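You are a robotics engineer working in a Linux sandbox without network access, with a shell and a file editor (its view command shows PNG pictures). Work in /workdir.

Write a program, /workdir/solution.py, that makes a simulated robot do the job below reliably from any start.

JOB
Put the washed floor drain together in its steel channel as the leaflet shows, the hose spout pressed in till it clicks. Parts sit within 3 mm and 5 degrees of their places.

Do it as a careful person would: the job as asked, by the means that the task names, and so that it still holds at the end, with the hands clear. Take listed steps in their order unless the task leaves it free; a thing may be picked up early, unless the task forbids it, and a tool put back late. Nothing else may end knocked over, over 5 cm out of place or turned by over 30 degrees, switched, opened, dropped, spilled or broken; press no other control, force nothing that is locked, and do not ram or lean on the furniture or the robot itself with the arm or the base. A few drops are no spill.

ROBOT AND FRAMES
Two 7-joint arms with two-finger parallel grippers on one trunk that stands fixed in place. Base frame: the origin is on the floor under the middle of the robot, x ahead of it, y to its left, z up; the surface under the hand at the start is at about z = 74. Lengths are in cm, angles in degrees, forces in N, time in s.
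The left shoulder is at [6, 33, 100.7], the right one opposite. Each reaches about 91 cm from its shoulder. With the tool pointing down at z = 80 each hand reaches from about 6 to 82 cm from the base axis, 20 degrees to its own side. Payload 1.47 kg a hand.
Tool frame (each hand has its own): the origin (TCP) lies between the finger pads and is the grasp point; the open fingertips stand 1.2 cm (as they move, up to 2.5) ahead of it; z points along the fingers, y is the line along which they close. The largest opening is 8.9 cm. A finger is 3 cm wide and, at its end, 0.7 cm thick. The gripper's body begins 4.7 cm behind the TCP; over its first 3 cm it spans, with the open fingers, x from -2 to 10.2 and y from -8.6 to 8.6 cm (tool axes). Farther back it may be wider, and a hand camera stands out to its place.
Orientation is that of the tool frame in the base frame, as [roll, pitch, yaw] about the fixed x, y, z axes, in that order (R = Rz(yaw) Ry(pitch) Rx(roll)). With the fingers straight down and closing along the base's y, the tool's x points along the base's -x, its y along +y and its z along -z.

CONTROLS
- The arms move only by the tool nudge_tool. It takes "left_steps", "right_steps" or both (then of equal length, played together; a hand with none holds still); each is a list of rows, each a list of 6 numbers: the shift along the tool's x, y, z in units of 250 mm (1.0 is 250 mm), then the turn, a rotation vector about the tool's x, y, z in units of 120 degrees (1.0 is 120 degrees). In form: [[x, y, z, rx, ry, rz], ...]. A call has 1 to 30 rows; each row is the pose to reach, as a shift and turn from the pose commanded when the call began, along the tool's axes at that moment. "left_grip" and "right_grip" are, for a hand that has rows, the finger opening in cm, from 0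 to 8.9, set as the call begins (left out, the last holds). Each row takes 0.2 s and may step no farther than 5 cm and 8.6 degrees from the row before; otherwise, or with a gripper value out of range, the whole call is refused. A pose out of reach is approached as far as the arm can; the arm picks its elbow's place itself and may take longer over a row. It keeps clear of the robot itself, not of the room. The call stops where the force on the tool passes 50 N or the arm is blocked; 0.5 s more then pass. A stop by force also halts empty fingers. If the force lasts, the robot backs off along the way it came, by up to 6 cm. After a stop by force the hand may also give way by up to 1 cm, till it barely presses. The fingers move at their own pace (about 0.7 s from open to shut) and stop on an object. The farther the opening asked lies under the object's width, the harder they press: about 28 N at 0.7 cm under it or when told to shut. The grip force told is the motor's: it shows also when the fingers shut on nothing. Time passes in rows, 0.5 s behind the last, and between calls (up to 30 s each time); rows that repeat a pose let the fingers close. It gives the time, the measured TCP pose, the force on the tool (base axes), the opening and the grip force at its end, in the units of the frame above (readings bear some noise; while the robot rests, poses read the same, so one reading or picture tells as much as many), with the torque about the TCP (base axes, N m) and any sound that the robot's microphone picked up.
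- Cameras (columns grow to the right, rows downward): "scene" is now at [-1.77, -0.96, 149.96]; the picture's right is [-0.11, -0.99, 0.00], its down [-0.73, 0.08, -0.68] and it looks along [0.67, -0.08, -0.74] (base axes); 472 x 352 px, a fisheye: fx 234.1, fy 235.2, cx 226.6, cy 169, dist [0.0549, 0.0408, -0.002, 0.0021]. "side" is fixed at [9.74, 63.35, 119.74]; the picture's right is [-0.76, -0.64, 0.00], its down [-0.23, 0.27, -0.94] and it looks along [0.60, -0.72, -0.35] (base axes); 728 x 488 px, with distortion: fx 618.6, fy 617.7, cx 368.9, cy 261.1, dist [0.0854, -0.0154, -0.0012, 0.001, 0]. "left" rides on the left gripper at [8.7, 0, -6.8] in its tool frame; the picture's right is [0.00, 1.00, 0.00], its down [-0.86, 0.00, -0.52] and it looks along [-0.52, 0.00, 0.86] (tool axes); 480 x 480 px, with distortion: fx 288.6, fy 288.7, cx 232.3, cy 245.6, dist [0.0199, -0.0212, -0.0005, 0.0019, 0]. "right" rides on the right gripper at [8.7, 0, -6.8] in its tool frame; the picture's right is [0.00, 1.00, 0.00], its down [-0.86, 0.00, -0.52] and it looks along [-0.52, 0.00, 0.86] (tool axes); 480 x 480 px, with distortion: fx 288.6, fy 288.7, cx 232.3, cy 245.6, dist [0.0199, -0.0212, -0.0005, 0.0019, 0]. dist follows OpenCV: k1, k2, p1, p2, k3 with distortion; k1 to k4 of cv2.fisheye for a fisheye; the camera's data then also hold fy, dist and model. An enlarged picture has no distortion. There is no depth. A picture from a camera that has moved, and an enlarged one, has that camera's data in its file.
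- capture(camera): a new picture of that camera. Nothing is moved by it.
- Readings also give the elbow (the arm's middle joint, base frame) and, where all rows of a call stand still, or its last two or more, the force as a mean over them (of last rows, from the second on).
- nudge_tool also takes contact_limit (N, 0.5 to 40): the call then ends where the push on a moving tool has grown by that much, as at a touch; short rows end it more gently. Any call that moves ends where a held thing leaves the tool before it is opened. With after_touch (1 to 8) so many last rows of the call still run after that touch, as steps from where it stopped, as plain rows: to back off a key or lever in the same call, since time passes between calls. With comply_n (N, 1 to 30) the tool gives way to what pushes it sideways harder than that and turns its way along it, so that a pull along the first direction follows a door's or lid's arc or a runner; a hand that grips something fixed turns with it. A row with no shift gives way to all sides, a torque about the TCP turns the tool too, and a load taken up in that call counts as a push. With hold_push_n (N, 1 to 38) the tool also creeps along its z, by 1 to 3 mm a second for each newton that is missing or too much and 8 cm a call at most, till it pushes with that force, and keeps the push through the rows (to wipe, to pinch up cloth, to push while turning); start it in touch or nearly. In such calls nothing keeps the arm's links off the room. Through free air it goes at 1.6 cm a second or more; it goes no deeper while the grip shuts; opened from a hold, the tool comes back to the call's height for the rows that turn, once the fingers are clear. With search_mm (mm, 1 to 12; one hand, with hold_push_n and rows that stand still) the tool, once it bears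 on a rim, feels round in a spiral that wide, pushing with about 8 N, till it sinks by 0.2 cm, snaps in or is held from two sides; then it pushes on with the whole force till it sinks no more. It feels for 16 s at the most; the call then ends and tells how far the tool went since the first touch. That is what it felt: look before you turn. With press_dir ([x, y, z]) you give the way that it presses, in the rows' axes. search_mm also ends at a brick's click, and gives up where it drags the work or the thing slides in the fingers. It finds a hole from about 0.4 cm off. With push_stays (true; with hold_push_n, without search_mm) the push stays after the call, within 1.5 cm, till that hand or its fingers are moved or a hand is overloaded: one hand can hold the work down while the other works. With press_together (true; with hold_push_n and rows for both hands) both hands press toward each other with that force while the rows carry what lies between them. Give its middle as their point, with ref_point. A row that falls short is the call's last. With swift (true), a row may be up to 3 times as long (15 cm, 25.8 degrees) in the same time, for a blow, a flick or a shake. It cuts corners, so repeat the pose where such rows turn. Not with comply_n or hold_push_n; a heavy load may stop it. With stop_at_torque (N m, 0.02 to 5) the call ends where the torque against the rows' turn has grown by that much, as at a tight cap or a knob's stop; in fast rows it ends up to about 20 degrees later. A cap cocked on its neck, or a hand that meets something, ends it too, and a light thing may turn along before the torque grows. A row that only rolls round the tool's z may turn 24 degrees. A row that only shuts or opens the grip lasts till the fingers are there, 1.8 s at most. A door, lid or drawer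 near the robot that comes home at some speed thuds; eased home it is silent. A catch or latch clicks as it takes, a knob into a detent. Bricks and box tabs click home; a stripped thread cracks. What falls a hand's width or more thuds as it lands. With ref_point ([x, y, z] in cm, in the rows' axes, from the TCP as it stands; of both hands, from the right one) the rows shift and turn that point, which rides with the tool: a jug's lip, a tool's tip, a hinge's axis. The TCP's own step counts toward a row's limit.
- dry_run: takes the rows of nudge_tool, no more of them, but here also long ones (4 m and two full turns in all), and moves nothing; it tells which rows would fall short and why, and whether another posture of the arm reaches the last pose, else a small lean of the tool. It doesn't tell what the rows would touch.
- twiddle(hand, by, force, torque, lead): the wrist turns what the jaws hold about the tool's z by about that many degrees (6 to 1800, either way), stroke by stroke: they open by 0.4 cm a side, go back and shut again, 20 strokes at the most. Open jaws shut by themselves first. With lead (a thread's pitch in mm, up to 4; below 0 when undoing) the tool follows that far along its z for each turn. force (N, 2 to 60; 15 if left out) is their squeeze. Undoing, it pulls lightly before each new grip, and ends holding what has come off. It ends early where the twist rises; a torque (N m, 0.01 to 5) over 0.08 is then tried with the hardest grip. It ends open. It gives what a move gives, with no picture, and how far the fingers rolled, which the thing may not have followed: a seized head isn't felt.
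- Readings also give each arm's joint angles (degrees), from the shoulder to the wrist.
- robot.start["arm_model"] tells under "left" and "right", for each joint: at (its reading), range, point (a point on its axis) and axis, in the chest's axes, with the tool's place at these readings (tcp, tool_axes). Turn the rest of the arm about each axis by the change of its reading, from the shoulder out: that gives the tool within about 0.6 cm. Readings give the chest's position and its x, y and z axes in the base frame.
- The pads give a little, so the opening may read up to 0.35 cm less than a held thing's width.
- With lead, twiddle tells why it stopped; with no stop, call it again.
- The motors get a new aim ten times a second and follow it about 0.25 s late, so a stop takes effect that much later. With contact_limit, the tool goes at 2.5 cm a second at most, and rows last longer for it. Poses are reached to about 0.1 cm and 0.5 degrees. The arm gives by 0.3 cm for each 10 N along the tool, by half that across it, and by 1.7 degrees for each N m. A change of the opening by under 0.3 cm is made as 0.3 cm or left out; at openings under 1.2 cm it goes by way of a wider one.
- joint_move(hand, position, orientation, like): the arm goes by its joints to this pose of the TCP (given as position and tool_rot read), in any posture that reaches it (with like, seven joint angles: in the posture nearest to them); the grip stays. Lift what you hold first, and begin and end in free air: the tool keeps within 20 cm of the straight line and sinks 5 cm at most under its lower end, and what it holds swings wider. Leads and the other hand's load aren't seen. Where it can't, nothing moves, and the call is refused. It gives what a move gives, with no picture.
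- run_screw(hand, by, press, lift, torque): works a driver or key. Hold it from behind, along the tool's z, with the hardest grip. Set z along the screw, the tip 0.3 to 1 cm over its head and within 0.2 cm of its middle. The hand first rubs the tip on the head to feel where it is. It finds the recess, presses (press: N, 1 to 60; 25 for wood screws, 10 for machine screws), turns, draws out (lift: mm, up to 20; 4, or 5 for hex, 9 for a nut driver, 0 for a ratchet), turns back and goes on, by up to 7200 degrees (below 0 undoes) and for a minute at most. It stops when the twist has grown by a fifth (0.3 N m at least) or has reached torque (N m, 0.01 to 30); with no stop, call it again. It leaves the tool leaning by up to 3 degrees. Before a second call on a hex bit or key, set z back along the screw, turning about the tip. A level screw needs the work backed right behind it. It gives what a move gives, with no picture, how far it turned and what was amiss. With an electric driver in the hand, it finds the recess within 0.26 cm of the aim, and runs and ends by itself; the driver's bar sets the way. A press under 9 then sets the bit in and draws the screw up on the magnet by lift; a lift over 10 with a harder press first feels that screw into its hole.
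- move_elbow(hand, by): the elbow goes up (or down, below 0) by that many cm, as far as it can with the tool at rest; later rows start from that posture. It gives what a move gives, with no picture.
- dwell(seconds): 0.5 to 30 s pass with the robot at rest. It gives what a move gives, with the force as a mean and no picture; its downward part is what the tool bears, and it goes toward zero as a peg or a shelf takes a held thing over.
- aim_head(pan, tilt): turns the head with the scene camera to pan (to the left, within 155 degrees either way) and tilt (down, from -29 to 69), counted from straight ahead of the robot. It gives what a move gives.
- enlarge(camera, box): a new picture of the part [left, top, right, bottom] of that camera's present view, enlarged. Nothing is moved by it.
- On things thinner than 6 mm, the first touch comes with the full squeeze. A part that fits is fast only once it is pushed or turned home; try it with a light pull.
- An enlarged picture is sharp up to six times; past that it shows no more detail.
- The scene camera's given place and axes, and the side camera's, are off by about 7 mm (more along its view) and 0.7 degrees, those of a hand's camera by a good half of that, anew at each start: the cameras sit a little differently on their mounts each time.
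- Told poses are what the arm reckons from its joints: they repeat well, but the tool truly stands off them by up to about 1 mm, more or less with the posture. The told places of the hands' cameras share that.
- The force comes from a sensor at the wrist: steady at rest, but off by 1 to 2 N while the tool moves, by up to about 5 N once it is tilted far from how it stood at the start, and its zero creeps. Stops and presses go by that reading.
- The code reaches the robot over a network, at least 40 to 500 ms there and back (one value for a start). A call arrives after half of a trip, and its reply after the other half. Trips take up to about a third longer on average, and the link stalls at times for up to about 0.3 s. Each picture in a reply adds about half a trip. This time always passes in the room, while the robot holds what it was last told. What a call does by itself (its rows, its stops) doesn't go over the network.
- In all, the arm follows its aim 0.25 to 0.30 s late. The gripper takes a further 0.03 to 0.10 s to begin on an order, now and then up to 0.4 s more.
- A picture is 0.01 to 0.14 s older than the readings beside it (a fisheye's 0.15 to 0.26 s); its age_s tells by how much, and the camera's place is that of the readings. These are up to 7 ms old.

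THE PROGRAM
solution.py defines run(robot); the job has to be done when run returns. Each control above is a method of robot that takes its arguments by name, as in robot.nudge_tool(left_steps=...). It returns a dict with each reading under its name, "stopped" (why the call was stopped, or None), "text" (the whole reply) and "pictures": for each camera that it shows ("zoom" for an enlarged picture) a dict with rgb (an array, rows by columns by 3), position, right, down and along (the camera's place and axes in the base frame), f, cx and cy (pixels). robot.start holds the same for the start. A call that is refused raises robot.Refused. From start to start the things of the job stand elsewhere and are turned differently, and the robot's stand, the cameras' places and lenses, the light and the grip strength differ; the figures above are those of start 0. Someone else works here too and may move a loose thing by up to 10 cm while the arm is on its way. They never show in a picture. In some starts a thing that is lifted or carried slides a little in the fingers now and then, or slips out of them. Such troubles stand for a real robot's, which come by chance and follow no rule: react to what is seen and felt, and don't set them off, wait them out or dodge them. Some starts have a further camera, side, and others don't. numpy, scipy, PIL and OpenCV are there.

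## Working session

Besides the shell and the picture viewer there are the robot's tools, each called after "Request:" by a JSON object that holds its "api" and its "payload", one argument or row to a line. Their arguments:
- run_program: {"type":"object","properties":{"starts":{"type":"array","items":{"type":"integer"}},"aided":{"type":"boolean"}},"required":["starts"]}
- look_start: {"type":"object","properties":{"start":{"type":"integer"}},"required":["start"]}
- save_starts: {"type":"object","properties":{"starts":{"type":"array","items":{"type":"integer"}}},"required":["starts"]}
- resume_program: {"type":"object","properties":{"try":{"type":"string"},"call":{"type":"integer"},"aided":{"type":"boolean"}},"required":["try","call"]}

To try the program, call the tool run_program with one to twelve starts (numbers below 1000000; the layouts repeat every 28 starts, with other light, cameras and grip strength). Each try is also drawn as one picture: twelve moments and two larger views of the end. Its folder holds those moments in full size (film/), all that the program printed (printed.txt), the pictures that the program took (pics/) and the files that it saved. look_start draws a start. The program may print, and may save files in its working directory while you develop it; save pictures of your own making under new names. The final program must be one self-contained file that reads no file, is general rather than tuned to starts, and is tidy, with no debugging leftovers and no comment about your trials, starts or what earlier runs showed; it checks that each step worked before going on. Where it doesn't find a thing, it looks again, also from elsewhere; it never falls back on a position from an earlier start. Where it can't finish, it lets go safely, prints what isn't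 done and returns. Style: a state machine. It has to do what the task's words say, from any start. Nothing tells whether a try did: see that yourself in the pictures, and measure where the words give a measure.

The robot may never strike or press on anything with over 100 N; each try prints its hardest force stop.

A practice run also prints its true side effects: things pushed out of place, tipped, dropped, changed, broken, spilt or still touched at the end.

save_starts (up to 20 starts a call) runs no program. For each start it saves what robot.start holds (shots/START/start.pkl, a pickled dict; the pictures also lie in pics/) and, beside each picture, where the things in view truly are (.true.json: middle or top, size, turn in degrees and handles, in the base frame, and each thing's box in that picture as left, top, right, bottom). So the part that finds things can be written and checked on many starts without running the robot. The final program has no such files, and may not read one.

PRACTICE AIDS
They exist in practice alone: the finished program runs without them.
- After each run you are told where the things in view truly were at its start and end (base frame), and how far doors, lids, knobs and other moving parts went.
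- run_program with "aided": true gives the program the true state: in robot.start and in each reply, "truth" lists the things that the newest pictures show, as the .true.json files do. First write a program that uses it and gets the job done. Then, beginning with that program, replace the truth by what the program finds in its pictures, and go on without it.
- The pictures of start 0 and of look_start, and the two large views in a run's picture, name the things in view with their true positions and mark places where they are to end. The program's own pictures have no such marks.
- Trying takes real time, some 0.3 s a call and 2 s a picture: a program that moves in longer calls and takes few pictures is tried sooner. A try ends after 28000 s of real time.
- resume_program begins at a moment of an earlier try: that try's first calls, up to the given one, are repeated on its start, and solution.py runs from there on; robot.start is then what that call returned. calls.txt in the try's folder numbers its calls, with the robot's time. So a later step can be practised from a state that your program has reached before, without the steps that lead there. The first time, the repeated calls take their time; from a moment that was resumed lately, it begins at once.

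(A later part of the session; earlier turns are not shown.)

```bash
cd /workdir && sed -n 295,570p dev/src/60_job.py
```

```text
        inward = put(inv(hand.grip.pose), part.shape.middle)[1]
        if abs(inward) > 1.5 and not part.kind.spin:
            hand.move(hand.pose @ shift(0, np.sign(inward) * LOOSENING / 2, 0))
            hand.set_fingers(hand.grip.width + 2 * LOOSENING)
            if part.middle[2] < self.table + 3:     # a leaning finger stays wedged in the bore till it is set upright
                tips = hand.pose @ shift(0, 0, fingertip(hand.width))
                hand.feel(shift(tips[:3, 3]) @ aim(heading_of(tips)) @ inv(tips) @ hand.pose, 8, 0.3)
        hand.rise(3)
        view, others = hand.look(part.middle + 1.5 * UP, part.shape.radius + 3), self.others(part)
        stayed = fit(part.shape, part.pose, [view], others, LOOSE)
        hanging = [hand.pose @ shift(0, y, 0) @ inv(hand.grip.pose) for y in (0, -LOOSENING, LOOSENING)]
        came = best_fit(part.shape, hanging, [view], others, LOOSE)
        if came[1] > max(stayed[1], SUPPORTED) and came[0][2, 3] - part.pose[2, 3] > 2:
            part.pose = hanging[0]
            hand.take(part, hand.grip)
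            raise Trouble(f'the {part.kind.name} clings to a finger')
        hand.rise(climb - 3)

    def shove(self):
        """Pushes the channel along as planned, and finds it again."""
        hand, start = self.use(self.move.hand), self.move.target
        hand.travel(shift(0, 0, 6) @ start, self.scene(), WIDEST)
        if not hand.feel(start, 6, 0.4):
            raise Trouble('the fingers met something')
        self.shoved += unit(self.move.route[:3, 3]) * SHOVE
        hand.feel(self.move.route @ start, 30, 0.25)
        hand.move(start)
        self.locate_drain(hand)

    # ---- planning

    def plan_seat(self, hand, grip):
        if not grip.final:
            return Move()
        kind, seats = self.part.kind, self.free_seats
        scene = replace(self.scene(self.part), slack=GRIP_ERROR if hand.load else 0)
        places = self.channel.pose @ shift(0, 0, kind.entry - OVERRUN) @ seats
        detour = [apart(hand.pose, place @ grip.pose) @ (0.01, 0.004) * bool(hand.load) for place in places]
        refused = [sum(2 * (apart(seat, T) < (1, 20)).sum() for T in self.effort.refusing_seats) for seat in seats]
        climb = scene.climb(kind.shape, places[0])
        cost, i = plan_release(hand.arm, grip, places, scene, climb, np.add(detour, refused))
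        return Move(cost, State.SEAT, hand, grip, None if i is None else seats[i])

    def seating_grips(self, hand):
        """A few different grips with which this hand could seat the part."""
        grips = [grip for grip in self.part.kind.grips if not grip.swivel]
        return distinct(grips, 4, lambda grip: np.isfinite(self.plan_seat(hand, grip).cost))

    def plan_hand_over(self, hand, grip, takes):
        kind, scene, moves = self.part.kind, self.scene(self.part), []
        for take in takes:
            cost, place, taken = plan_handover(hand.arm, grip, hand.other.arm, take, kind, scene)
            if place is not None:
                moves.append(Move(3 + cost + taken.cost, State.HAND_OVER, hand, taken, place))
        return cheapest(moves)

    def plan_put_down(self, hand, grip):
        """The best way to lay the held part on a free spot: upright, else as it can rest, else to tip over."""
        kind, scene, moves = self.part.kind, self.scene(self.part), []
        spots = np.array([(x, y, self.table + 2) for x, y in product(range(36, 69, 4), range(-40, 41, 4))], float)
        room = Scene(-np.inf, scene.things).room(dots(spots, kind.shape.radius), 7)
        cost = np.abs(spots[:, :2] - (46, 10 * hand.arm.side)).sum(1) / 6 - room
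        spots = spots[np.argsort(np.where(room > 1, cost, np.inf))[:min((room > 1).sum(), 12):2]]
        ways = [(12 if tilt else 6, [T @ kind.spins for T in rests]) for tilt, rests in zip(kind.tilts, kind.rests)]
        ways.append((16, [kind.grounded(aim(heading, 10) @ inv(grip.pose)) for heading in range(0, 360, 20)]))
        for penalty, rests in ways:
            places = np.array([shift(x, y, self.table) @ rests for x, y, _ in spots]).reshape(-1, 4, 4)
            places = places[(places @ grip.pose)[:, 2, 2] < -0.4]
            if len(places):
                aside = np.abs(places[:, 1, 3]) / 30
                cost, i = plan_release(hand.arm, grip, shift(0, 0, 0.15) @ places, scene, HEADROOM + 1.8, aside)
                moves.append(Move(cost + penalty, State.PUT_DOWN, hand, grip, None if i is None else places[i]))
        return cheapest(moves)

    def plan_regrip(self, hand, grip, takes):
        """The best way to a new grip: one of those that the other hand takes, or any after laying the part down."""
        return cheapest([self.plan_hand_over(hand, grip, takes), self.plan_put_down(hand, grip)])

    def plan_shove(self, gain, spared):
        """The best way to push the channel along with both fingers, past the spared things; gain rates each shift."""
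        scene, moves = self.scene(), []
        for heading, hand in product((0, 90, 180, 270), self.hands):
            frame = self.channel.pose @ turn('z', heading)
            way = frame[:3, 0] * SHOVE
            if gain(way) < 0.5 or Scene(-np.inf, spared).room(self.channel.swept(way)).min() < 0.3:
                continue
            side = frame @ shift(-CHANNEL.half[heading // 90 % 2] - 2.6, 0, 7.8)
            poses = np.array([side @ aim(back, lean) @ shift(0, 0, -fingertip(WIDEST))
                              for back, lean in product((0, 180), (0, 12, -12))])
            push = shift(frame[:3, 0] * (SHOVE + 1))
            tightness, strain = partial(scene.tightness, [WIDEST]), hand.arm.solve(push @ poses)[1]
            cost, i, _ = best_pose(hand.arm, poses, scene, tightness, [route(6)], strain)
            if i is not None:
                cost += 16 - gain(way) + 15 * (norm(self.shoved + way) > ASTRAY)
                moves.append(Move(cost, State.MAKE_ROOM, hand, None, poses[i], push))
        return cheapest(moves)

    def plan_room(self):
        """The best way to push the channel off the part, which its feet may graze."""
        part, to_channel = self.part, inv(self.channel.pose)
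        points = put(part.pose, part.shape.sparse)

        def gain(way):
            grazed = cKDTree(self.channel.swept(way)[:, :3]).query(points)[0] < 0.6
            before, after = (beside(put(to_channel, [part.middle - p])) for p in (0, way))
            return (after - before - 8 * grazed.mean()) * (norm(self.shoved + way) < ASTRAY + SHOVE)

        if points[:, 2].max() > self.table + 7 or beside(put(to_channel, points)) > 7:
            return Move()
        return self.plan_shove(gain, self.others(part, *self.drain))

    def plan_draw(self):
        """The best way to draw the part nearer over the table: the grate under both fingertips, others between them."""
        def tightness(poses):
            return scene.tightness((opening, 3), poses) + Scene(-np.inf, [part]).tightness([opening], poses[:1])

        part, scene, moves = self.part, self.scene(self.part), []
        opening = 3 if part is self.grate else WIDEST
        for hand, bearing in product(self.hands, (0, -30, 30, -55, 55)):
            x, y, _ = part.middle - hand.arm.shoulder
            heading = np.degrees(np.arctan2(y, x))
            way = turn('z', heading + bearing)[:3, 0] * -DRAW
            if Scene(-np.inf, scene.things).room(part.swept(way)).min() < 0.5:
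                continue
            if part is self.grate:
                spots = put(part.pose, list(product(range(-12, 13, 3), (-4.4, 0, 4.4), (0.9,))))
            else:
                spots = [(*(part.middle + 0.7 * unit(way))[:2], self.table + 0.4)]
            poses = np.array([shift(p) @ fingertips(heading + swing, lean, 3)
                              for p, swing, lean in product(spots, (0, -25, 25, -50, 50), range(14, 48, 3))])
            lever = np.abs(np.cross(unit(way), poses[:, :3, 3] - part.middle)[:, 2])
            cost, i, _ = best_pose(hand.arm, poses, scene, tightness, [np.vstack([route(4, way), route(6)])], lever / 4)
            if i is not None:
                grip = Grip(inv(part.pose) @ poses[i], opening)
                moves.append(Move(cost + abs(bearing) / 20, State.DRAW_NEAR, hand, grip, poses[i], shift(way)))
        return cheapest(moves)

    def picks(self, grips, worth=lambda: np.inf):
        """The ways to take the part with these grips, as long as they cost less than is worth it."""
        part, scene = self.part, self.scene(self.part)
        routes = [route(scene.climb(part.shape, part.pose), aside) for aside in ways_out(part, self.channel)]
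        for grip, hand in product(grips, self.hands if routes else ()):
            if grip.cost >= worth():
                return
            cost, goal, shifts = plan_pick(hand.arm, part, grip, scene, routes, self.effort.picks)
            if grip.cost + cost < worth():
                yield Move(grip.cost + cost, State.PICK, hand, grip, goal, shifts)

    def plan_detour(self, grips, best):
        """The best of these picks that leads on to a new grip, if it is better than best."""
        picks = sorted(self.picks(grips), key=lambda pick: pick.cost)
        for hand in self.hands:
            own = {id(pick.grip): pick for pick in picks if pick.hand is hand}
            takes = self.seating_grips(hand.other) if own else []
            for grip in distinct((pick.grip for pick in own.values()), 6):
                pick = own[id(grip)]
                if pick.cost + 3 < best.cost:
                    best = cheapest([best, replace(pick, cost=pick.cost + self.plan_regrip(hand, grip, takes).cost)])
        return best

    # ---- states

    def prepare(self):
        for hand in self.hands:
            hand.swing(hand.home)
        return State.SURVEY

    def survey(self):
        for hand in (self.hand, self.hand.other):
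            hand.park(self.scene())
        self.channel.pose = None
        self.spot_leaflet()
        self.take_overviews()
        self.spot([self.channel], ROUGHLY_LEVEL)
        if self.channel.pose is None or (self.leaflet.pose is None and self.rounds < 3):
            return State.SURVEY
        return State.CALIBRATE

    def calibrate(self):
        """Learns from several views of the channel how each camera sits on its mount."""
        reference = None
        for hand in (self.hand, self.hand.other):
            self.use(hand)
            views, poses, poor = [], [], []
            while len(views) < len(CALIBRATION_LEANS):
                view = hand.look_at(self.channel.top, self.scene(), views + poor, leans=CALIBRATION_LEANS[len(views)])
                T = self.search_drain(view, ROUGHLY_LEVEL)
                if T is None and len(poor) < 3:
                    poor.append(view)
                elif T is None or (poses and apart(T, poses[0])[0] > 3):
                    raise Trouble('the channel is not where it was')
                else:
                    views.append(view)
                    poses.append(T)
            T = fit_mount(hand.camera, CHANNEL, views, poses)
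            others, spread = self.others(self.channel), (1, 1, 1, 0.005, 0.005, 0.3)
            T, support = fit(CHANNEL, T, views, others, spread, FINE, camera=hand.camera)
            if support < SUPPORTED:
                raise Trouble(f'the {hand.name} camera\'s views do not agree')
            if reference is not None and apart(T, reference)[0] < 0.4:
                hand.bias = hand.bias + reference[:3, 3] - T[:3, 3]
            else:
                reference = T
        self.place_drain(reference)
        self.table, self.calibrated, self.effort = reference[2, 3], True, Effort()
        return State.TAKE_STOCK

    def take_stock(self):
        """Finds what is still loose on the table in overviews; what is missing is looked for once more."""
        loose = [part for part in self.parts if not part.done]
        for part in loose:
            if part.pose is not None and part.middle[2] < self.table + 5:
                part.pose = None
        for _ in range(2):
            missing = [part for part in loose if part.pose is None]
            if missing:
                if not self.overviews:
                    self.take_overviews()
                self.measure_leaflet()
                self.spot([part for part in missing if part is self.grate], ON_TABLE)
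                self.spot([part for part in missing if part is not self.grate], ON_TABLE)
            self.overviews = []
        return State.FIND if self.part else State.NEXT_PART

    def next_part(self):
        waiting = [part for part in self.parts if not part.done]
        if not waiting:
            return State.PUSH_BACK
        self.part, self.effort = waiting[0], Effort(self.link.clicks)
        return State.REVIEW if self.part.shape is GRATE and self.reviews < 3 else State.FIND

    def search(self):
        """Looks for the part in turn around its last place, in the drain, all over the table and under the channel."""
        part, kind, effort, channel = self.part, self.part.kind, self.effort, self.channel.pose
        if part.pose is not None:
            effort.last_seen, part.pose = part.middle, None
        place, effort.searches = ('around', 'drain', 'table', 'under')[effort.searches % 4], effort.searches + 1
        if place == 'table' or effort.last_seen is None and effort.searches == 1:
            return State.TAKE_STOCK
        if place == 'around' and effort.last_seen is not None:
            below = shift(*effort.last_seen[:2], self.table)
            points = put(below, [(7 + kind.shape.radius) * turn('z', a)[:3, 0] for a in range(0, 360, 20)])
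            perches, reach = put(below, [0.45 * kind.shape.radius * UP]), 10
        elif place == 'under':
            points = put(channel, [(x, (-1) ** (effort.searches // 4) * 4.5, 2) for x in range(-14, 15, 2)])
            perches, reach = put(channel, [(x, 0, 2) for x in (-8, 8)]), 8
        else:
            points, height = self.channel.top, 12 if self.grate.done or part is self.grate else 9.3
            perches, reach = put(channel, [(x, 0, height) for x in (-11, -4, 4, 11)]), 5
        middle, others = points.mean(0), self.others(part)
        view = self.use(self.nearest_hand(middle)).look_at(points, self.scene(), effort.poor_views[-3:], margin=8)
        poses = search(kind, view, np.r_[middle[:2], self.table], 18, others)
        if self.ranked(poses, [view])[0][0] < SURE or place == 'drain':
            poses += search_tumbled(kind, view, perches, reach, others, 4 * len(perches))
        score, T = self.ranked(poses, [view])[0]
        if score < GLIMPSED:
            effort.poor_views.append(view)
            return State.SEARCH
        part.pose = T
        return State.FIND

    def find(self):
        """Looks at the part from two sides, to know where and how it lies."""
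        part, kind, effort = self.part, self.part.kind, self.effort
        if part.pose is None:
            return State.SEARCH
        hand, others, middle = self.use(self.nearest_hand(part.middle)), self.others(part), part.middle
        views = [hand.look_at(part.top, self.scene(), effort.poor_views[-2:], margin=4)]
        resting = self.ranked(search(kind, views[0], np.r_[middle[:2], self.table], 4, others, count=2), views)
        tumbled = [(0, None)]
        if resting[0][0] < PLAIN:
            poses = search_tumbled(kind, views[0], [middle], 3, others, 5)
            tumbled = self.ranked(poses + [best_fit(kind.shape, [part.pose], views, others, LOOSE)[0]], views)
        score = max(resting[0][0], tumbled[0][0])
        if score > GLIMPSED:
            part.pose = (resting if resting[0][0] == score else tumbled)[0][1]
```

```bash
cd /workdir && cat dev/src/20_gripper.py dev/src/25_parts.py && cat dev/debug_tail.py
```

```text
# ---------------------------------------------------------------- the gripper

WIDEST = 8.9


def fingertip(width):
    """How far the fingertips stand ahead of the tool's origin at this opening."""
    return np.sqrt(30.25 - (width / 2 - 0.9) ** 2) - 3


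@lru_cache(None)
def gripper(width):
    """The gripper, its camera and the wrist as balls (x, y, z, radius) in the tool's frame."""
    tip, half = fingertip(width), width / 2
    elbow = np.interp(width, (0, 5.8, 8.9), (4.2, 6.7, 7.7)), np.interp(width, (0, 5.8, 8.9), (-4, -5.4, -6.8))
    rods = [((0.5, 0, -9), (0, 0, -14), 3.4), ((0, 0, -15), (0, 0, -26), 4.1), ((3.5, 0, -13), (8, 0, -9), 1),
            ((-4.3, -1, -9.5), (-4.3, 1, -9.5), 1.7), ((-4.3, -1, -11), (-4.3, 1, -11), 1.7),
            ((8.7, 0, -7.7), (8.7, 0, -9), 2.1), ((0.5, -3.3, -8.5), (0.5, 3.3, -8.5), 2.9)]
    rods += [((x, -4.4, -5.5), (x, 4.4, -5.5), 1) for x in (-1.3, 0.5, 2.3)]
    for s in SIDES:
        pad, backing = s * (half + 0.33), s * (half + 0.87)
        rods += [((x, pad, tip - 0.34), (x, pad, tip - 3.8), 0.33) for x in (-1.2, -0.6, 0, 0.6, 1.2)]
        rods += [((-1.25, s * (half + y), tip - 0.12), (1.25, s * (half + y), tip - 0.12), 0.12) for y in (0.12, 0.54)]
        rods += [((x, backing, tip - 1), (x, backing, tip - 3.8), 0.43) for x in (-0.4, 0.4)]
        rods += [((x, s * (half + 0.8), tip - 4.5), (x, s * elbow[0], elbow[1]), 0.85) for x in (-0.6, 0.6)]
    return np.array([(*p, r) for a, b, r in rods for p in steps(a, b, max(r, 0.5))])


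def fingertips(heading, lean, width):
    """The tool's pose in which the fingertips bear on a level surface at the origin."""
    return aim(heading, lean) @ shift(1.15 * bool(lean), 0, -fingertip(width))


def pad_margin(points, width):
    """How far the pads, closed to this width, could be off before their edges met one of these points."""
    x, y, z = np.abs(points[:, 0]), np.abs(points[:, 1]) - width / 2, points[:, 2] - fingertip(width)
    margin = np.hypot(np.maximum(x - 1.15, 0), np.maximum(z + 0.4, 0)) - 0.4
    return margin[(y > 0.12) & (y < 0.8)].min(initial=np.inf)


def sweep(*widths):
    return np.vstack([gripper(round(width, 1)) for width in widths])


def dots(points, radius=0):
    return np.c_[points, np.full(len(points), radius)]


def placed(balls, T):
    """Balls carried along to pose T, or to each of a stack of poses."""
    centres = put(T, balls[:, :3])
    return np.concatenate([centres, np.broadcast_to(balls[:, 3:], centres.shape[:-1] + (1,))], -1)


def gap(a, b):
    return (cdist(a[:, :3], b[:, :3]) - a[:, 3:] - b[:, 3]).min()


# ---------------------------------------------------------------- the parts and how to hold them

@dataclass
class Hold:
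    """A place to pinch a part: the pads close along frame's y onto its origin; lean 0 comes down frame's z."""
    frame: np.ndarray
    width: float
    leans: tuple = range(-165, 181, 15)
    final: bool = False
    cost: float = 0
    margin: float = 0.25        # what the pads' edges have to keep from the rest of the part
    depths: tuple = (1.4, 1, 0.7, 0.45, 0.25)
    asides: tuple = (0, -0.7, 0.7, -1.15, 1.15)


@dataclass
class Grip:
    """The tool's pose in a part's frame, with the part's width there; a final grip may bring it to its seat."""
    pose: np.ndarray
    width: float
    final: bool = False
    cost: float = 0
    swivel: float = 0           # by how much the closing fingers turn the part on the spot

    @property
    def opening(self):
        return min(WIDEST, self.width + 1.8 + abs(self.swivel) / 14)


def distinct(grips, count, usable=lambda grip: True):
    """The first few usable grips that differ from each other."""
    chosen = []
    for grip in grips:
        if len(chosen) == count:
            break
        if all((apart(grip.pose, other.pose) > (1.2, 10)).any() for other in chosen) and usable(grip):
            chosen.append(grip)
    return chosen


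@dataclass(eq=False)
class Kind:
    name: str
    shape: Shape
    colour: str
    tilts: tuple                # the tilts at which it can lie on a level surface
    spin: int = 0               # the turn about z that leaves it alike; 0 if it is round
    seats: tuple = ()           # its poses in the finished drain, in the channel's frame
    holds: tuple = ()
    mouth: float = 0            # how far above its seat it first meets its guide
    entry: float = 0            # how far above its seat the fingers may let go of it
    pusher: tuple = None        # the opening and the height at which the fingertips can push it home
    clicks: bool = False
    soft: bool = False          # it squashes and falls out if it is gripped from outside
    swivels: tuple = (0,)

    @cached_property
    def spins(self):
        return np.array([turn('z', a) for a in range(0, 360, self.spin or 15)])

    def grounded(self, T):
        """The pose in which, turned like T, it touches the ground with its middle over the origin."""
        return shift(*-put(T, self.shape.middle)[:2], -put(T, self.shape.cloud)[:, 2].min()) @ T

    def resting(self, tilt, heading):
        return self.grounded(turn('z', heading) @ turn('y', tilt))

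    @cached_property
    def rests(self):
        """For each tilt, its resting poses at all headings."""
        step = 20 if self.shape.radius < 5 else 7.5
        return [[self.resting(tilt, heading) for heading in np.arange(0, 360 if tilt % 180 else self.spin or 1, step)]
                for tilt in self.tilts]

    @cached_property
    def tumbles(self):
        """Its poses for all the ways in which it may have fallen among other things, in groups."""
        if self.spin:
            rolls = range(0, 181, 45) if len(self.tilts) > 1 else (0, 15, 30, 48)
            return [[turn('z', heading) @ turn('x', pitch) @ turn('y', roll) @ shift(-self.shape.middle)
                     for heading, pitch in product(range(0, 360, 10), (-22, 0, 22))] for roll in rolls]
        return [[turn('z', heading) @ turn('y', tilt) @ shift(-self.shape.middle)
                 for heading in np.arange(0, 360, 20 / max(np.sin(np.radians(tilt)), 0.05))]
                for tilt in range(0, 181, 18)]

    @cached_property
    def grips(self):
        """All grips that its holds allow, the firmest first."""
        grips = []
        for hold in self.holds:
            for lean, depth, aside in product(hold.leans, hold.depths, hold.asides):
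                T = hold.frame @ aim(0, lean) @ shift(aside, 0, depth - fingertip(hold.width))
                final = hold.final and abs(lean) <= 50
                cost = hold.cost + 0.5 * (1.4 - depth) + 0.5 * aside ** 2 + final * (abs(lean) / 30) ** 1.5
                balls = placed(gripper(hold.width), T)
                if (pad_margin(put(inv(T), self.shape.cloud), hold.width) >= hold.margin
                        and self.shape.room(balls[:, :3], balls[:, 3], 0.1).min() > -0.15):
                    swivels = (0,) if aside else self.swivels
                    grips += [Grip(T, hold.width, final, cost + abs(a) / 15, a) for a in swivels]
        return sorted(grips, key=lambda grip: grip.cost)


TOP = (0, -8, 8, -15, 15, -22, 22, -30, 30, 38, 45, 50)
FLANK = tuple(s * a for s in SIDES for a in range(60, 181, 15))
FOOT = tuple(180 + a for a in TOP)
ACROSS, ON_EDGE = turn('z', 90), turn('x', 90) @ turn('y', 90)

SEAL_HOLDS = (
    *[Hold(shift(0, s * 2.18, 1.9), 1.4, TOP, final=True, margin=-1, asides=(0,)) for s in SIDES],
    *[Hold(shift(0, s * 1.93, 0.4), 0.9, FOOT, margin=-1, asides=(0,)) for s in SIDES],
    Hold(shift(2.2, 0, 1.2) @ ON_EDGE, 2.4, range(-30, 31, 15), cost=1))
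TRAP_HOLDS = (
    Hold(shift(0, 0, 4.9), 5.4, TOP + FLANK, final=True),
    Hold(shift(0, 0, 2), 4.1, FLANK),
    Hold(shift(0, 0, 0.8), 4.1, FOOT))
TUBE_HOLDS = (
    Hold(shift(0, 0, 4.45), 5.2, TOP + FLANK, final=True),
    Hold(shift(0, 0, 0.7), 2.4, FLANK))
BASKET_HOLDS = (
    Hold(shift(0, 0, 1.35), 5.4, TOP + FLANK, final=True),
    Hold(shift(0, 0, 2.25), 1.4, TOP, final=True, cost=0.8))
COMB_HOLDS = (
    Hold(shift(0, 0, 1.7) @ ACROSS, 1.4, TOP + (60,), final=True),
    *[Hold(shift(0, 0, 1.5) @ turn('y', a) @ ACROSS, 1.4, TOP, cost=2 + abs(a) / 10) for a in (-22, -12, 12, 22)],
    Hold(shift(0, 5.1, 0.8) @ ACROSS, 1.4, TOP + FOOT, cost=1),
    *[Hold(shift(0, y, 0.2) @ ACROSS, 1.4, FOOT, cost=2, depths=(1, 0.5)) for y in (0, 3.3)],
    *[Hold(shift(0, y, width / 2) @ ON_EDGE, width, TOP, cost=cost, depths=(1, 0.55, 0.25), margin=0.1)
      for y, width, cost in ((-5.1, 2.05, 1), (5.1, 2.05, 1), (-3.3, 1.95, 2), (3.3, 1.95, 2), (0, 2.25, 2))])
GRATE_HOLDS = tuple(Hold(shift(0, 0, 1.4) @ turn('z', a), 4, TOP, final=True) for a in range(0, 180, 15))
SPOUT_HOLDS = (
    Hold(shift(0, 0, 1.65), 4.2, TOP[:5], final=True, depths=(0.3,)),
    Hold(shift(0, 0, 1.55), 4.2, FLANK, depths=(1.4, 1, 0.7), asides=(0, -0.7, 0.7)),
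    Hold(shift(0, 0, 0.45), 2.9, FLANK + (-96, 96), cost=1.5, margin=0.3, depths=(1.4, 1)))

KINDS = {kind.name: kind for kind in (
    Kind('leaflet', LEAFLET, 'printed', tilts=(-63,)),
    Kind('channel', CHANNEL, 'grey', tilts=(0,), spin=180),
    Kind('seal', SEAL, 'black', tilts=(0, 72, 180), holds=SEAL_HOLDS, soft=True,
         seats=(shift(0, 0, 3.68),), mouth=1.6, entry=1.15, pusher=(4.4, 2.4)),
    Kind('odour trap', TRAP, 'blue', tilts=(0, 81, 180), holds=TRAP_HOLDS,
         seats=(shift(0, 0, 1.68),), mouth=4.4, entry=0.8, pusher=(3.9, 5.26)),
    Kind('dip tube', TUBE, 'grey', tilts=(0, 71, 180), holds=TUBE_HOLDS,
         seats=(shift(0, 0, 2.94),), mouth=4, entry=0.9, pusher=(3.6, 4.8)),
    Kind('hair basket', BASKET, 'green', tilts=(0, 90, 156, 180), holds=BASKET_HOLDS,
         seats=(shift(0, 0, 6.99),), mouth=0.75),
    Kind('hair comb', COMB, 'yellow', tilts=(0, 90, 180), spin=180, holds=COMB_HOLDS, swivels=(0, -20, 20, -38, 38),
         seats=(shift(-8.8, 0, 7.47), shift(8.8, 0, 7.47)), mouth=3.2),
    Kind('grate', GRATE, 'grey', tilts=(0,), spin=180, holds=GRATE_HOLDS,
         seats=(shift(0, 0, 10.07),), mouth=0.7),
    Kind('hose spout', SPOUT, 'grey', tilts=(0, 58, 104, 180), holds=SPOUT_HOLDS,
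         seats=(shift(0, 0, 10.8),), mouth=1.2, entry=0.4, pusher=(3.3, 2.1), clicks=True),
)}
ORDER = ('seal', 'odour trap', 'dip tube', 'hair basket', 'hair comb', 'hair comb', 'grate', 'hose spout')


@dataclass(eq=False)
class Thing:
    kind: Kind
    pose: np.ndarray = None
    seat: np.ndarray = None     # its place in the channel's frame, once one is taken
    done: bool = False

    @property
    def shape(self):
        return self.kind.shape

    @property
    def middle(self):
        return put(self.pose, self.shape.middle)

    @property
    def top(self):
        """A few points that lie over its upper parts, level with its highest."""
        points = put(self.pose, self.shape.sparse)
        points = points[points[:, 2] >= np.percentile(points[:, 2], 75) - 0.01]
        points[:, 2] = put(self.pose, self.shape.cloud)[:, 2].max()
        return points[::len(points) // 50 + 1]

    def swivelled(self, angle):
        """Its pose turned about the upright through its middle; a round thing's with its y level."""
        T = shift(self.middle) @ turn('z', angle) @ shift(-self.middle) @ self.pose
        return T if self.kind.spin else T @ turn('z', np.degrees(np.arctan2(-T[2, 1], -T[2, 0])))

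    def pinches(self):
        """Grips for when none of its own holds can be had: wherever two upright pads meet it squarely as it lies."""
        T, shape, grips = self.swivelled(0), self.shape, []
        spots = put(T, shape.middle + np.outer((0, -0.65, 0.65), shape.half * (shape.half == shape.half.max())))
        for spot, heading, lean, depth in product(spots, range(0, 360, 15), range(-36, 61, 12), (1.4, 0.7)):
            tips = inv(T) @ shift(spot) @ turn('z', heading_of(T @ ACROSS)) @ aim(heading, lean) @ shift(0, 0, depth)
            points = put(inv(tips), shape.cloud)
            points = points[(np.abs(points[:, 0]) < 1.55) & (points[:, 2] < 0)]
            if len(points):
                ends, width = (points[:, 1].min(), points[:, 1].max()), np.ptp(points[:, 1])
                points = points[(np.abs(points[:, 0]) < 1.2) & (points[:, 2] < -0.35)]
                contacts = [points[np.abs(points[:, 1] - end) < 0.08, ::2] for end in ends]
                if 1.2 < width < 7.6 and cdist(*contacts).min(initial=np.inf) < 0.3 * width:
                    cost = 5.4 - depth + 20 * self.kind.soft
                    grips.append(Grip(tips @ shift(0, np.mean(ends), -fingertip(width)), width, cost=cost))
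        return sorted(grips, key=lambda grip: grip.cost)

    def swept(self, way):
        """The points that it passes through when it is slid along this way, as balls."""
        return dots(np.concatenate([put(shift(p) @ self.pose, self.shape.sparse) for p in steps(0 * way, way, 1)[2:]]))

    def overlaps(self, other):
        points = put(inv(other.pose) @ self.pose, self.shape.sparse)
        return (other.shape.room(points, np.zeros(len(points)), 1) < 0.3).mean() > 0.1


# ======== dev only
import pickle, time, os, traceback
np.set_printoptions(precision=2, suppress=True, linewidth=170)
_N = {'floor drain leaflet': 'leaflet', 'drain channel': 'channel', 'drain seal': 'seal', 'drain grate': 'grate'}
MAX_TROUBLES, MAX_REAL = 10, 4200
_D = dict(h='left', pending=[], n=0, job=None, log=open('log.txt', 'w'), t0=time.time(), state='', fits=[])
def _log(*a):
    print(*a, file=_D['log'], flush=True)
def _snapshot(job):
    return dict(things=[(t.kind.name, t.pose, t.seat, t.done) for t in (job.leaflet, job.channel, *job.parts)], table=job.table,
                part=job.parts.index(job.part) if job.part else None, hand=job.hand.name, calibrated=job.calibrated,
                hands={h.name: dict(mount=h.camera.mount, tint=h.camera.table_tint, bias=h.bias, load=bool(h.load), asked=h.asked,
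                                    grip=h.grip and (h.grip.pose, h.grip.width, h.grip.final, h.grip.cost), pose=h.pose, q=h.posture) for h in job.hands})
def _restore(job, snap):
    for t, (_, t.pose, t.seat, t.done) in zip((job.leaflet, job.channel, *job.parts), snap['things']): pass
    job.table, job.calibrated, job.rounds = snap['table'], snap['calibrated'], 1
    job.part = None if snap['part'] is None else job.parts[snap['part']]
    for h in job.hands:
        d = snap['hands'][h.name]
        h.camera.mount, h.camera.table_tint, h.bias, h.asked = d['mount'], d['tint'], d['bias'], d['asked']
        h.load, h.grip = job.part if d['load'] else None, d['grip'] and Grip(*d['grip'])
        if h.name == snap['hand']: job.hand = h
def _flush():
    job = _D['job']
    for n, view, truth, hand, before in _D['pending']:
        img = view.rgb.copy(); text = ''
        for t in job.others():
            try:
                for u, v in view.outline(t.shape, t.pose, job.others(t))[1]:
                    img[int(v + .5), int(u + .5)] = (255, 0, 0) if t is job.part else (0, 255, 255)
            except Exception:
                pass
            near = [x for x in truth or [] if _N.get(x['name'], x['name']) == t.kind.name]
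            if near and (t is job.part or t is job.channel or _D['state'] == 'take_stock'):
                x = min(near, key=lambda x: norm(t.middle - x['centre']))
                c = put(t.pose, t.shape.cloud)
                text += ' | %s e%s tilt %.0f/%d' % (t.kind.name[-6:], t.middle - x['centre'], angle_between(t.pose[:3, 2], UP), x['tilt'])
        cv2.putText(img, '%d %s %s' % (n, _D['state'], hand), (4, 16), 0, 0.55, (255, 0, 255), 2)
        cv2.imwrite('v%03d.jpg' % n, img[..., ::-1], [1, 92])
        pickle.dump(dict(rgb=view.rgb, told=view.told, focus=view.focus, centre=view.centre, balls=view.balls, hand=hand, truth=truth,
                         state=_D['state'], before=before, after=_snapshot(job)), open('v%03d.pkl' % n, 'wb'))
        _log('    v%d' % n, ' '.join(_D['fits'][-14:]), text)
        _D['fits'] = []
    _D['pending'] = []
_fit, _judge, _look, _call, _best = fit, judge, Hand.look, Link.call, best_fit
def best_fit(*a, **k):
    was = _D.get("judging"); _D["judging"] = True
    r = _best(*a, **k)
    _D["judging"] = was; _D["fits"].append("%.2f" % r[1])
    return r
def fit(*a, **k):
    r = _fit(*a, **k)
    if not _D.get('judging'): _D['fits'].append('%.2f' % r[1])
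    return r
def judge(*a, **k):
    _D['judging'] = True
    r = _judge(*a, **k)
    _D['judging'] = False
    _D['fits'].append('J%.2f' % r)
    return r
def look(self, *a, **k):
    view = _look(self, *a, **k)
    _D['pending'].append((_D['n'], view, self.link.reading.get('truth'), self.name, _snapshot(_D['job']))); _D['n'] += 1
    return view
Hand.look = look
def call(self, control, **k):
    if control != 'enlarge': _flush()
    r = _call(self, control, **k)
    _D['calls'] = _D.get('calls', 0) + 1
    if control != 'enlarge':
        h = _D['h'] = k.get('hand') or ('left' if 'left_steps' in k else 'right' if 'right_steps' in k else _D['h'])
        heard = [l for l in r['text'].split('\n') if 'heard' in l]
        _log('  c%d %s %s n%d%s t%.0f' % (_D['calls'], control[:5], h[0], len(k.get(h + '_steps', [])), ' L%g' % k['contact_limit'] if 'contact_limit' in k else '', r['clock']),
             np.array(r[h + '_position']), 'F', np.round(r[h + '_contact_force'], 1), 'w', r[h + '_width'], r[h + '_grip_force'], 'q', np.round(r[h + '_joint angles']).astype(int), (r['stopped'] or '').replace('the force on the tool changed by as much as was asked', 'TOUCH').replace('stopped in ', '')[:90], *heard)
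    return r
Link.call = call
def _wrap(name):
    inner = getattr(Job, name)
    def outer(self):
        _D['job'], _D['state'] = self, name
        _D['same'] = _D.get('same', 0) + 1 if name in ('find', 'take_stock', 'survey', 'search') else 0
        if time.time() - _D['t0'] > MAX_REAL or _D["same"] > 24: raise SystemError('dev abort')
        _log('%s %s real %.0f call %d' % (name.upper(), self.part.kind.name if self.part else '', time.time() - _D['t0'], _D.get('calls', 0)))
        pickle.dump(_snapshot(self), open('s%03d_%s.pkl' % (_D.get('calls', 0), name), 'wb'))
        try:
            r = inner(self)
            if name in ('plan', 'inspect') and self.move.grip:
                m = self.move; _log('  ->', m.state.name, m.hand.name, 'cost %.2f' % m.cost, 'grip', m.grip.pose[:3, 3], 'lean %.0f' % angle_between(m.grip.pose[:3, 2], -UP), 'w', m.grip.width)
            if name == 'calibrate':
                _log('  table', self.table, [(h.name, h.camera.mount[:3, 3], rotation_vector(np.eye(4), h.camera.mount), h.bias) for h in self.hands])
            return r
        except Trouble as e:
            _log('  TROUBLE', e); _D['troubles'] = _D.get('troubles', 0) + 1
            if _D['troubles'] > MAX_TROUBLES: raise SystemError('dev abort: ' + str(e))
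            raise
        finally:
            _flush()
    setattr(Job, name, outer)
for _s in State:
    if _s is not State.END: _wrap(_s.name.lower())
def run(robot):
    state = State.PREPARE
    if 'RESUME' in globals():
        import base64, zlib
        start, snap, name, _D['calls'] = pickle.loads(zlib.decompress(base64.b64decode(RESUME)))
        class Proxy:
            def __getattr__(self, k): return start if k == 'start' else getattr(robot, k)
        job = Job(Proxy()); job.link.reading.update(robot.start); _restore(job, snap); state = State[name.upper()]
    else:
        job, start = Job(robot), dict(robot.start)
    pickle.dump(start, open('start.pkl', 'wb'))
    try:
        _D['job'] = job
        if 'HOOK' in globals(): HOOK(job, state)
        else: job.run(state)
    except Exception:
        print(traceback.format_exc()[-(60 if 'dev abort' in traceback.format_exc() else 900):])
    print('real %.0f s, calls %d, pictures %d' % (time.time() - _D['t0'], _D.get('calls', 0), _D['n']))
```

```bash
cd /workdir && grep -n -A32 "PRESS" runs/041_start47/log.txt | tail -70 | cut -c1-220
```

```text
143:PRESS seal real 513 call 120
144-  c121 nudge l n12 t277 [ 68.23  22.41 105.8 ] F [ 0.2 -0.3  0.7] w 2.95 0.0 q [  15   16   -1   88  -15   58 -101] 
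145-  c122 nudge l n11 t280 [ 49.31  45.74 110.41] F [ 0.1 -0.3  0.6] w 2.95 0.1 q [  4 -17 -16 115 -10  68 -66] 
146-  c123 nudge l n11 t283 [ 30.19  50.04 107.74] F [ 0.2 -0.4  0.7] w 2.95 0.0 q [-16 -49 -17 140  -6  75 -28] 
147-  c124 move_ l n0 t284 [ 30.19  50.09 107.86] F [-0.3 -0.3  0.6] w 2.95 0.1 q [-23 -48 -13 140  -2  74 -32] 
148-  c125 nudge r n12 t287 [ 61.83 -37.39 106.62] F [-0.1  0.3  0.6] w 4.39 0.1 q [-27  14  24  86   0  77 -23] 
149-  c126 nudge r n12 t290 [ 71.19 -11.03  90.01] F [-0.3 -0.3  0.2] w 4.39 0.0 q [  7  53  24  52 -20  78  -6] 
150-    v30 0.56 
151-  c128 nudge r n14 L5 t294 [ 71.47 -10.85  84.8 ] F [-0.3 -0.2  0.2] w 4.39 0.0 q [  7  56  24  56 -20  72  -5] 
152-  c129 nudge r n23 L24 t300 [ 71.63 -10.91  82.47] F [-0.4 -0.1  3.6] w 4.39 0.6 q [  7  57  23  57 -20  69  -5] row 23 (right hand): TOUCH; the commanded pose now lies on the row's line, as far along as
153-  c130 nudge r n4 t301 [ 71.52 -10.87  82.34] F [0.1 1.8 2.3] w 5.26 0.4 q [  7  58  23  56 -20  70  -5] 
154-  c131 nudge r n3 t303 [ 71.42 -10.87  84.72] F [0.1 0.1 0.3] w 5.18 0.0 q [  7  55  23  56 -20  72  -6] 
155-  c132 nudge r n5 t304 [ 71.45 -10.9   91.77] F [ 0.  -0.3 -0.2] w 5.18 0.0 q [  9  54  23  47 -19  82  -7] 
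156-CHECK seal real 539 call 132
157-  c133 nudge r n9 t307 [ 71.28 -10.24  92.74] F [ 0.  -0.1  0.1] w 5.18 0.0 q [  8  50  28  55 -30  78 -56] 
158-  c134 nudge r n9 t309 [ 71.41 -10.7   94.44] F [-0.1 -0.1  0. ] w 5.18 0.1 q [  6  47  31  59 -38  77 -98] 
159-    v31  
160-  c136 nudge r n9 t312 [ 63.64 -12.82  91.28] F [-0.1  0.2  0.4] w 5.18 0.0 q [-30  36  51  97   0  51 -87] 
161-  c137 move_ r n0 t313 [ 63.74 -12.95  91.31] F [-0.3  0.2  0.1] w 5.18 0.0 q [-16  30  33  96  15  52 -96] 
162-  c138 nudge r n8 t315 [ 63.98 -23.9   92.08] F [-0.1 -0.4  0.4] w 5.18 0.1 q [ -36   19   38  117   50   36 -100] 
163-    v32 0.49 0.60 
164-NEXT_PART seal real 549 call 139
165-FIND odour trap real 549 call 139
166-  c140 nudge r n9 t319 [ 48.62 -43.12 102.38] F [-0.1  0.1  0.1] w 5.18 0.0 q [-47 -19  22 130  31  59 -71] 
167-  c141 nudge r n8 t321 [ 30.06 -50.05 108.05] F [-0.2  0.   0.2] w 5.18 0.0 q [-60 -47  11 139  20  79 -55] 
168-  c142 move_ r n0 t322 [ 30.1  -50.05 108.08] F [ 0.  -0.1  0.1] w 5.18 0.1 q [-60 -47  11 139  20  79 -55] 
169-  c143 nudge l n7 t324 [48.05 42.9  99.5 ] F [ 0.2 -0.1  0. ] w 2.95 0.0 q [-10 -12  -3 126   0  61 -32] 
170-  c144 nudge l n7 t326 [55.2  33.27 90.49] F [-0.1 -0.2  0.2] w 2.95 0.0 q [ -4   8   4 118   0  54 -30] 
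171-    v33 0.56 0.14 0.18 J2.69 J1.45 J1.52 
172-  c146 nudge l n9 t329 [54.51 35.17 90.37] F [ 0.1 -0.2  0.1] w 2.95 0.0 q [ -2   7  -1 120   0  53  23] 
173-  c147 nudge l n9 t332 [53.77 36.53 90.42] F [ 0.2 -0.5  0.3] w 2.95 0.1 q [  0   6  -4 121   0  53  70] 
174-    v34 0.58 0.18 0.12 J2.76 J1.52 J1.21 
175-PLAN odour trap real 562 call 148
--
638:PRESS hose spout real 1494 call 523
639-  c524 nudge r n12 t1092 [ 71.96 -11.22 100.43] F [-0.1  0.4  0.2] w 3.28 0.0 q [19 40 -4 57  7 74 59] 
640-  c525 nudge r n12 t1095 [ 72.04 -10.56  97.36] F [0.  0.  0.2] w 3.28 0.1 q [16 40  4 62 -3 68  3] 
641-    v148 0.70 
642-  c527 nudge r n18 L5 t1100 [ 72.13 -10.6   90.45] F [-0.4  0.1  0.4] w 3.28 0.0 q [16 42  4 70 -4 58  3] 
643-  c528 nudge r n2 t1101 [ 72.11 -10.6   90.51] F [-0.2  0.   0.5] w 3.28 0.1 q [16 41  4 71 -4 57  3] 
644-  c529 nudge r n15 L24 t1105 [ 72.24 -10.54  89.62] F [-7.8 -1.9 20.3] w 3.46 27.2 q [16 42  4 71 -4 57  3] 
645-  c530 nudge r n4 t1108 [ 72.33 -10.56  89.65] F [-0.2  0.   0.2] w 4.07 0.1 q [16 43  4 70 -3 57  3] 
646-  c531 nudge r n2 t1109 [ 72.1  -10.63  89.18] F [0.  0.2 4.3] w 4.18 1.4 q [16 42  4 72 -4 56  3] 
647-  c532 nudge r n2 t1110 [ 71.99 -10.6   90.1 ] F [-0.6  0.3  0.3] w 4.07 0.0 q [16 42  4 71 -4 58  3] 
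648-  c533 nudge r n4 t1111 [ 72.   -10.6   90.11] F [-0.6  0.3  0.3] w 3.28 0.1 q [16 42  4 71 -4 58  3] 
649-  c534 nudge r n2 t1112 [ 72.13 -10.61  90.56] F [-0.5 -0.2  0.3] w 3.28 0.1 q [16 42  4 70 -4 59  3] 
650-  c535 nudge r n19 L33 t1118 [ 72.23 -10.68  89.52] F [-12.2  -6.2  28.1] w 3.35 11.7 q [15 42  5 72 -3 55  2]  heard: snap
651-  c536 nudge r n4 t1120 [ 72.31 -10.6   89.51] F [-0.3 -0.4  0.1] w 4.07 0.2 q [15 42  5 72 -3 56  2] 
652-  c537 nudge r n2 t1121 [ 72.02 -10.62  88.52] F [0.  0.1 3.5] w 4.18 2.9 q [16 42  4 72 -4 55  3] 
653-  c538 nudge r n3 t1122 [ 72.08 -10.57  90.02] F [-0.3  0.1 -3.3] w 4.18 2.8 q [16 42  4 70 -4 58  3] 
654-  c539 nudge r n5 t1124 [ 72.05 -10.51  97.11] F [ 0.1  0.1 -2.8] w 4.18 1.8 q [16 40  4 62 -3 68  3] 
655-CHECK hose spout real 1550 call 539
656-  c540 nudge r n7 t1126 [66.18 -6.06 95.95] F [ 0.1 -0.3 -3.1] w 4.18 2.6 q [ 40  36 -11  73 -22  69  59] 
657-  c541 nudge r n7 t1128 [62.76 -2.23 98.15] F [-0.4 -0.4  0.3] w 4.07 0.0 q [ 57  33 -20  82 -37  68 100] 
658-    v149  
659-  c543 nudge r n9 t1131 [67.32 -6.96 99.08] F [-0.4  0.3  0.4] w 4.07 0.1 q [ 39  38 -18  65  -5  74 116] 
660-  c544 nudge r n8 t1133 [ 71.41 -11.03 104.93] F [-0.3  0.3  0.2] w 4.07 0.0 q [ 22  39 -14  52  20  80 130] 
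661-  TROUBLE the channel is not where it was
662-    v150 0.20 
663-RECOVER hose spout real 1561 call 545
664-  c546 nudge r n4 t1135 [ 68.91 -15.64 108.22] F [0.  0.4 0.3] w 4.07 0.0 q [ 21  30 -15  61  19  81 126] 
665-    v151 0.39 0.27 J1.58 J1.04 0.39 
666-  c548 nudge r n9 t1139 [ 58.45  -0.86 101.04] F [-0.2 -0.4  0.5] w 4.07 0.1 q [ 47  34 -13  65 -13  86 116] 
667-  c549 nudge r n8 t1141 [ 50.17   9.76 101.1 ] F [-0.1 -0.2  0.2] w 4.07 0.0 q [ 67  35 -11  70 -38  87 109] 
668-    v152 0.31 J1.26 J1.27 0.32 0.50 0.34 0.13 0.10 0.50 0.39 0.23 J0.81 J0.59 0.40 
669-  c551 nudge r n7 t1149 [ 65.16  -0.77 102.05] F [ 0.3 -0.3  0.2] w 4.07 0.0 q [ 36  41  -2  52 -18  83  47] 
670-  c552 nudge r n7 t1151 [ 74.86 -12.81 106.43] F [0.1 0.6 0.6] w 4.07 0.0 q [14 46  7 38 -6 81  3] 
```

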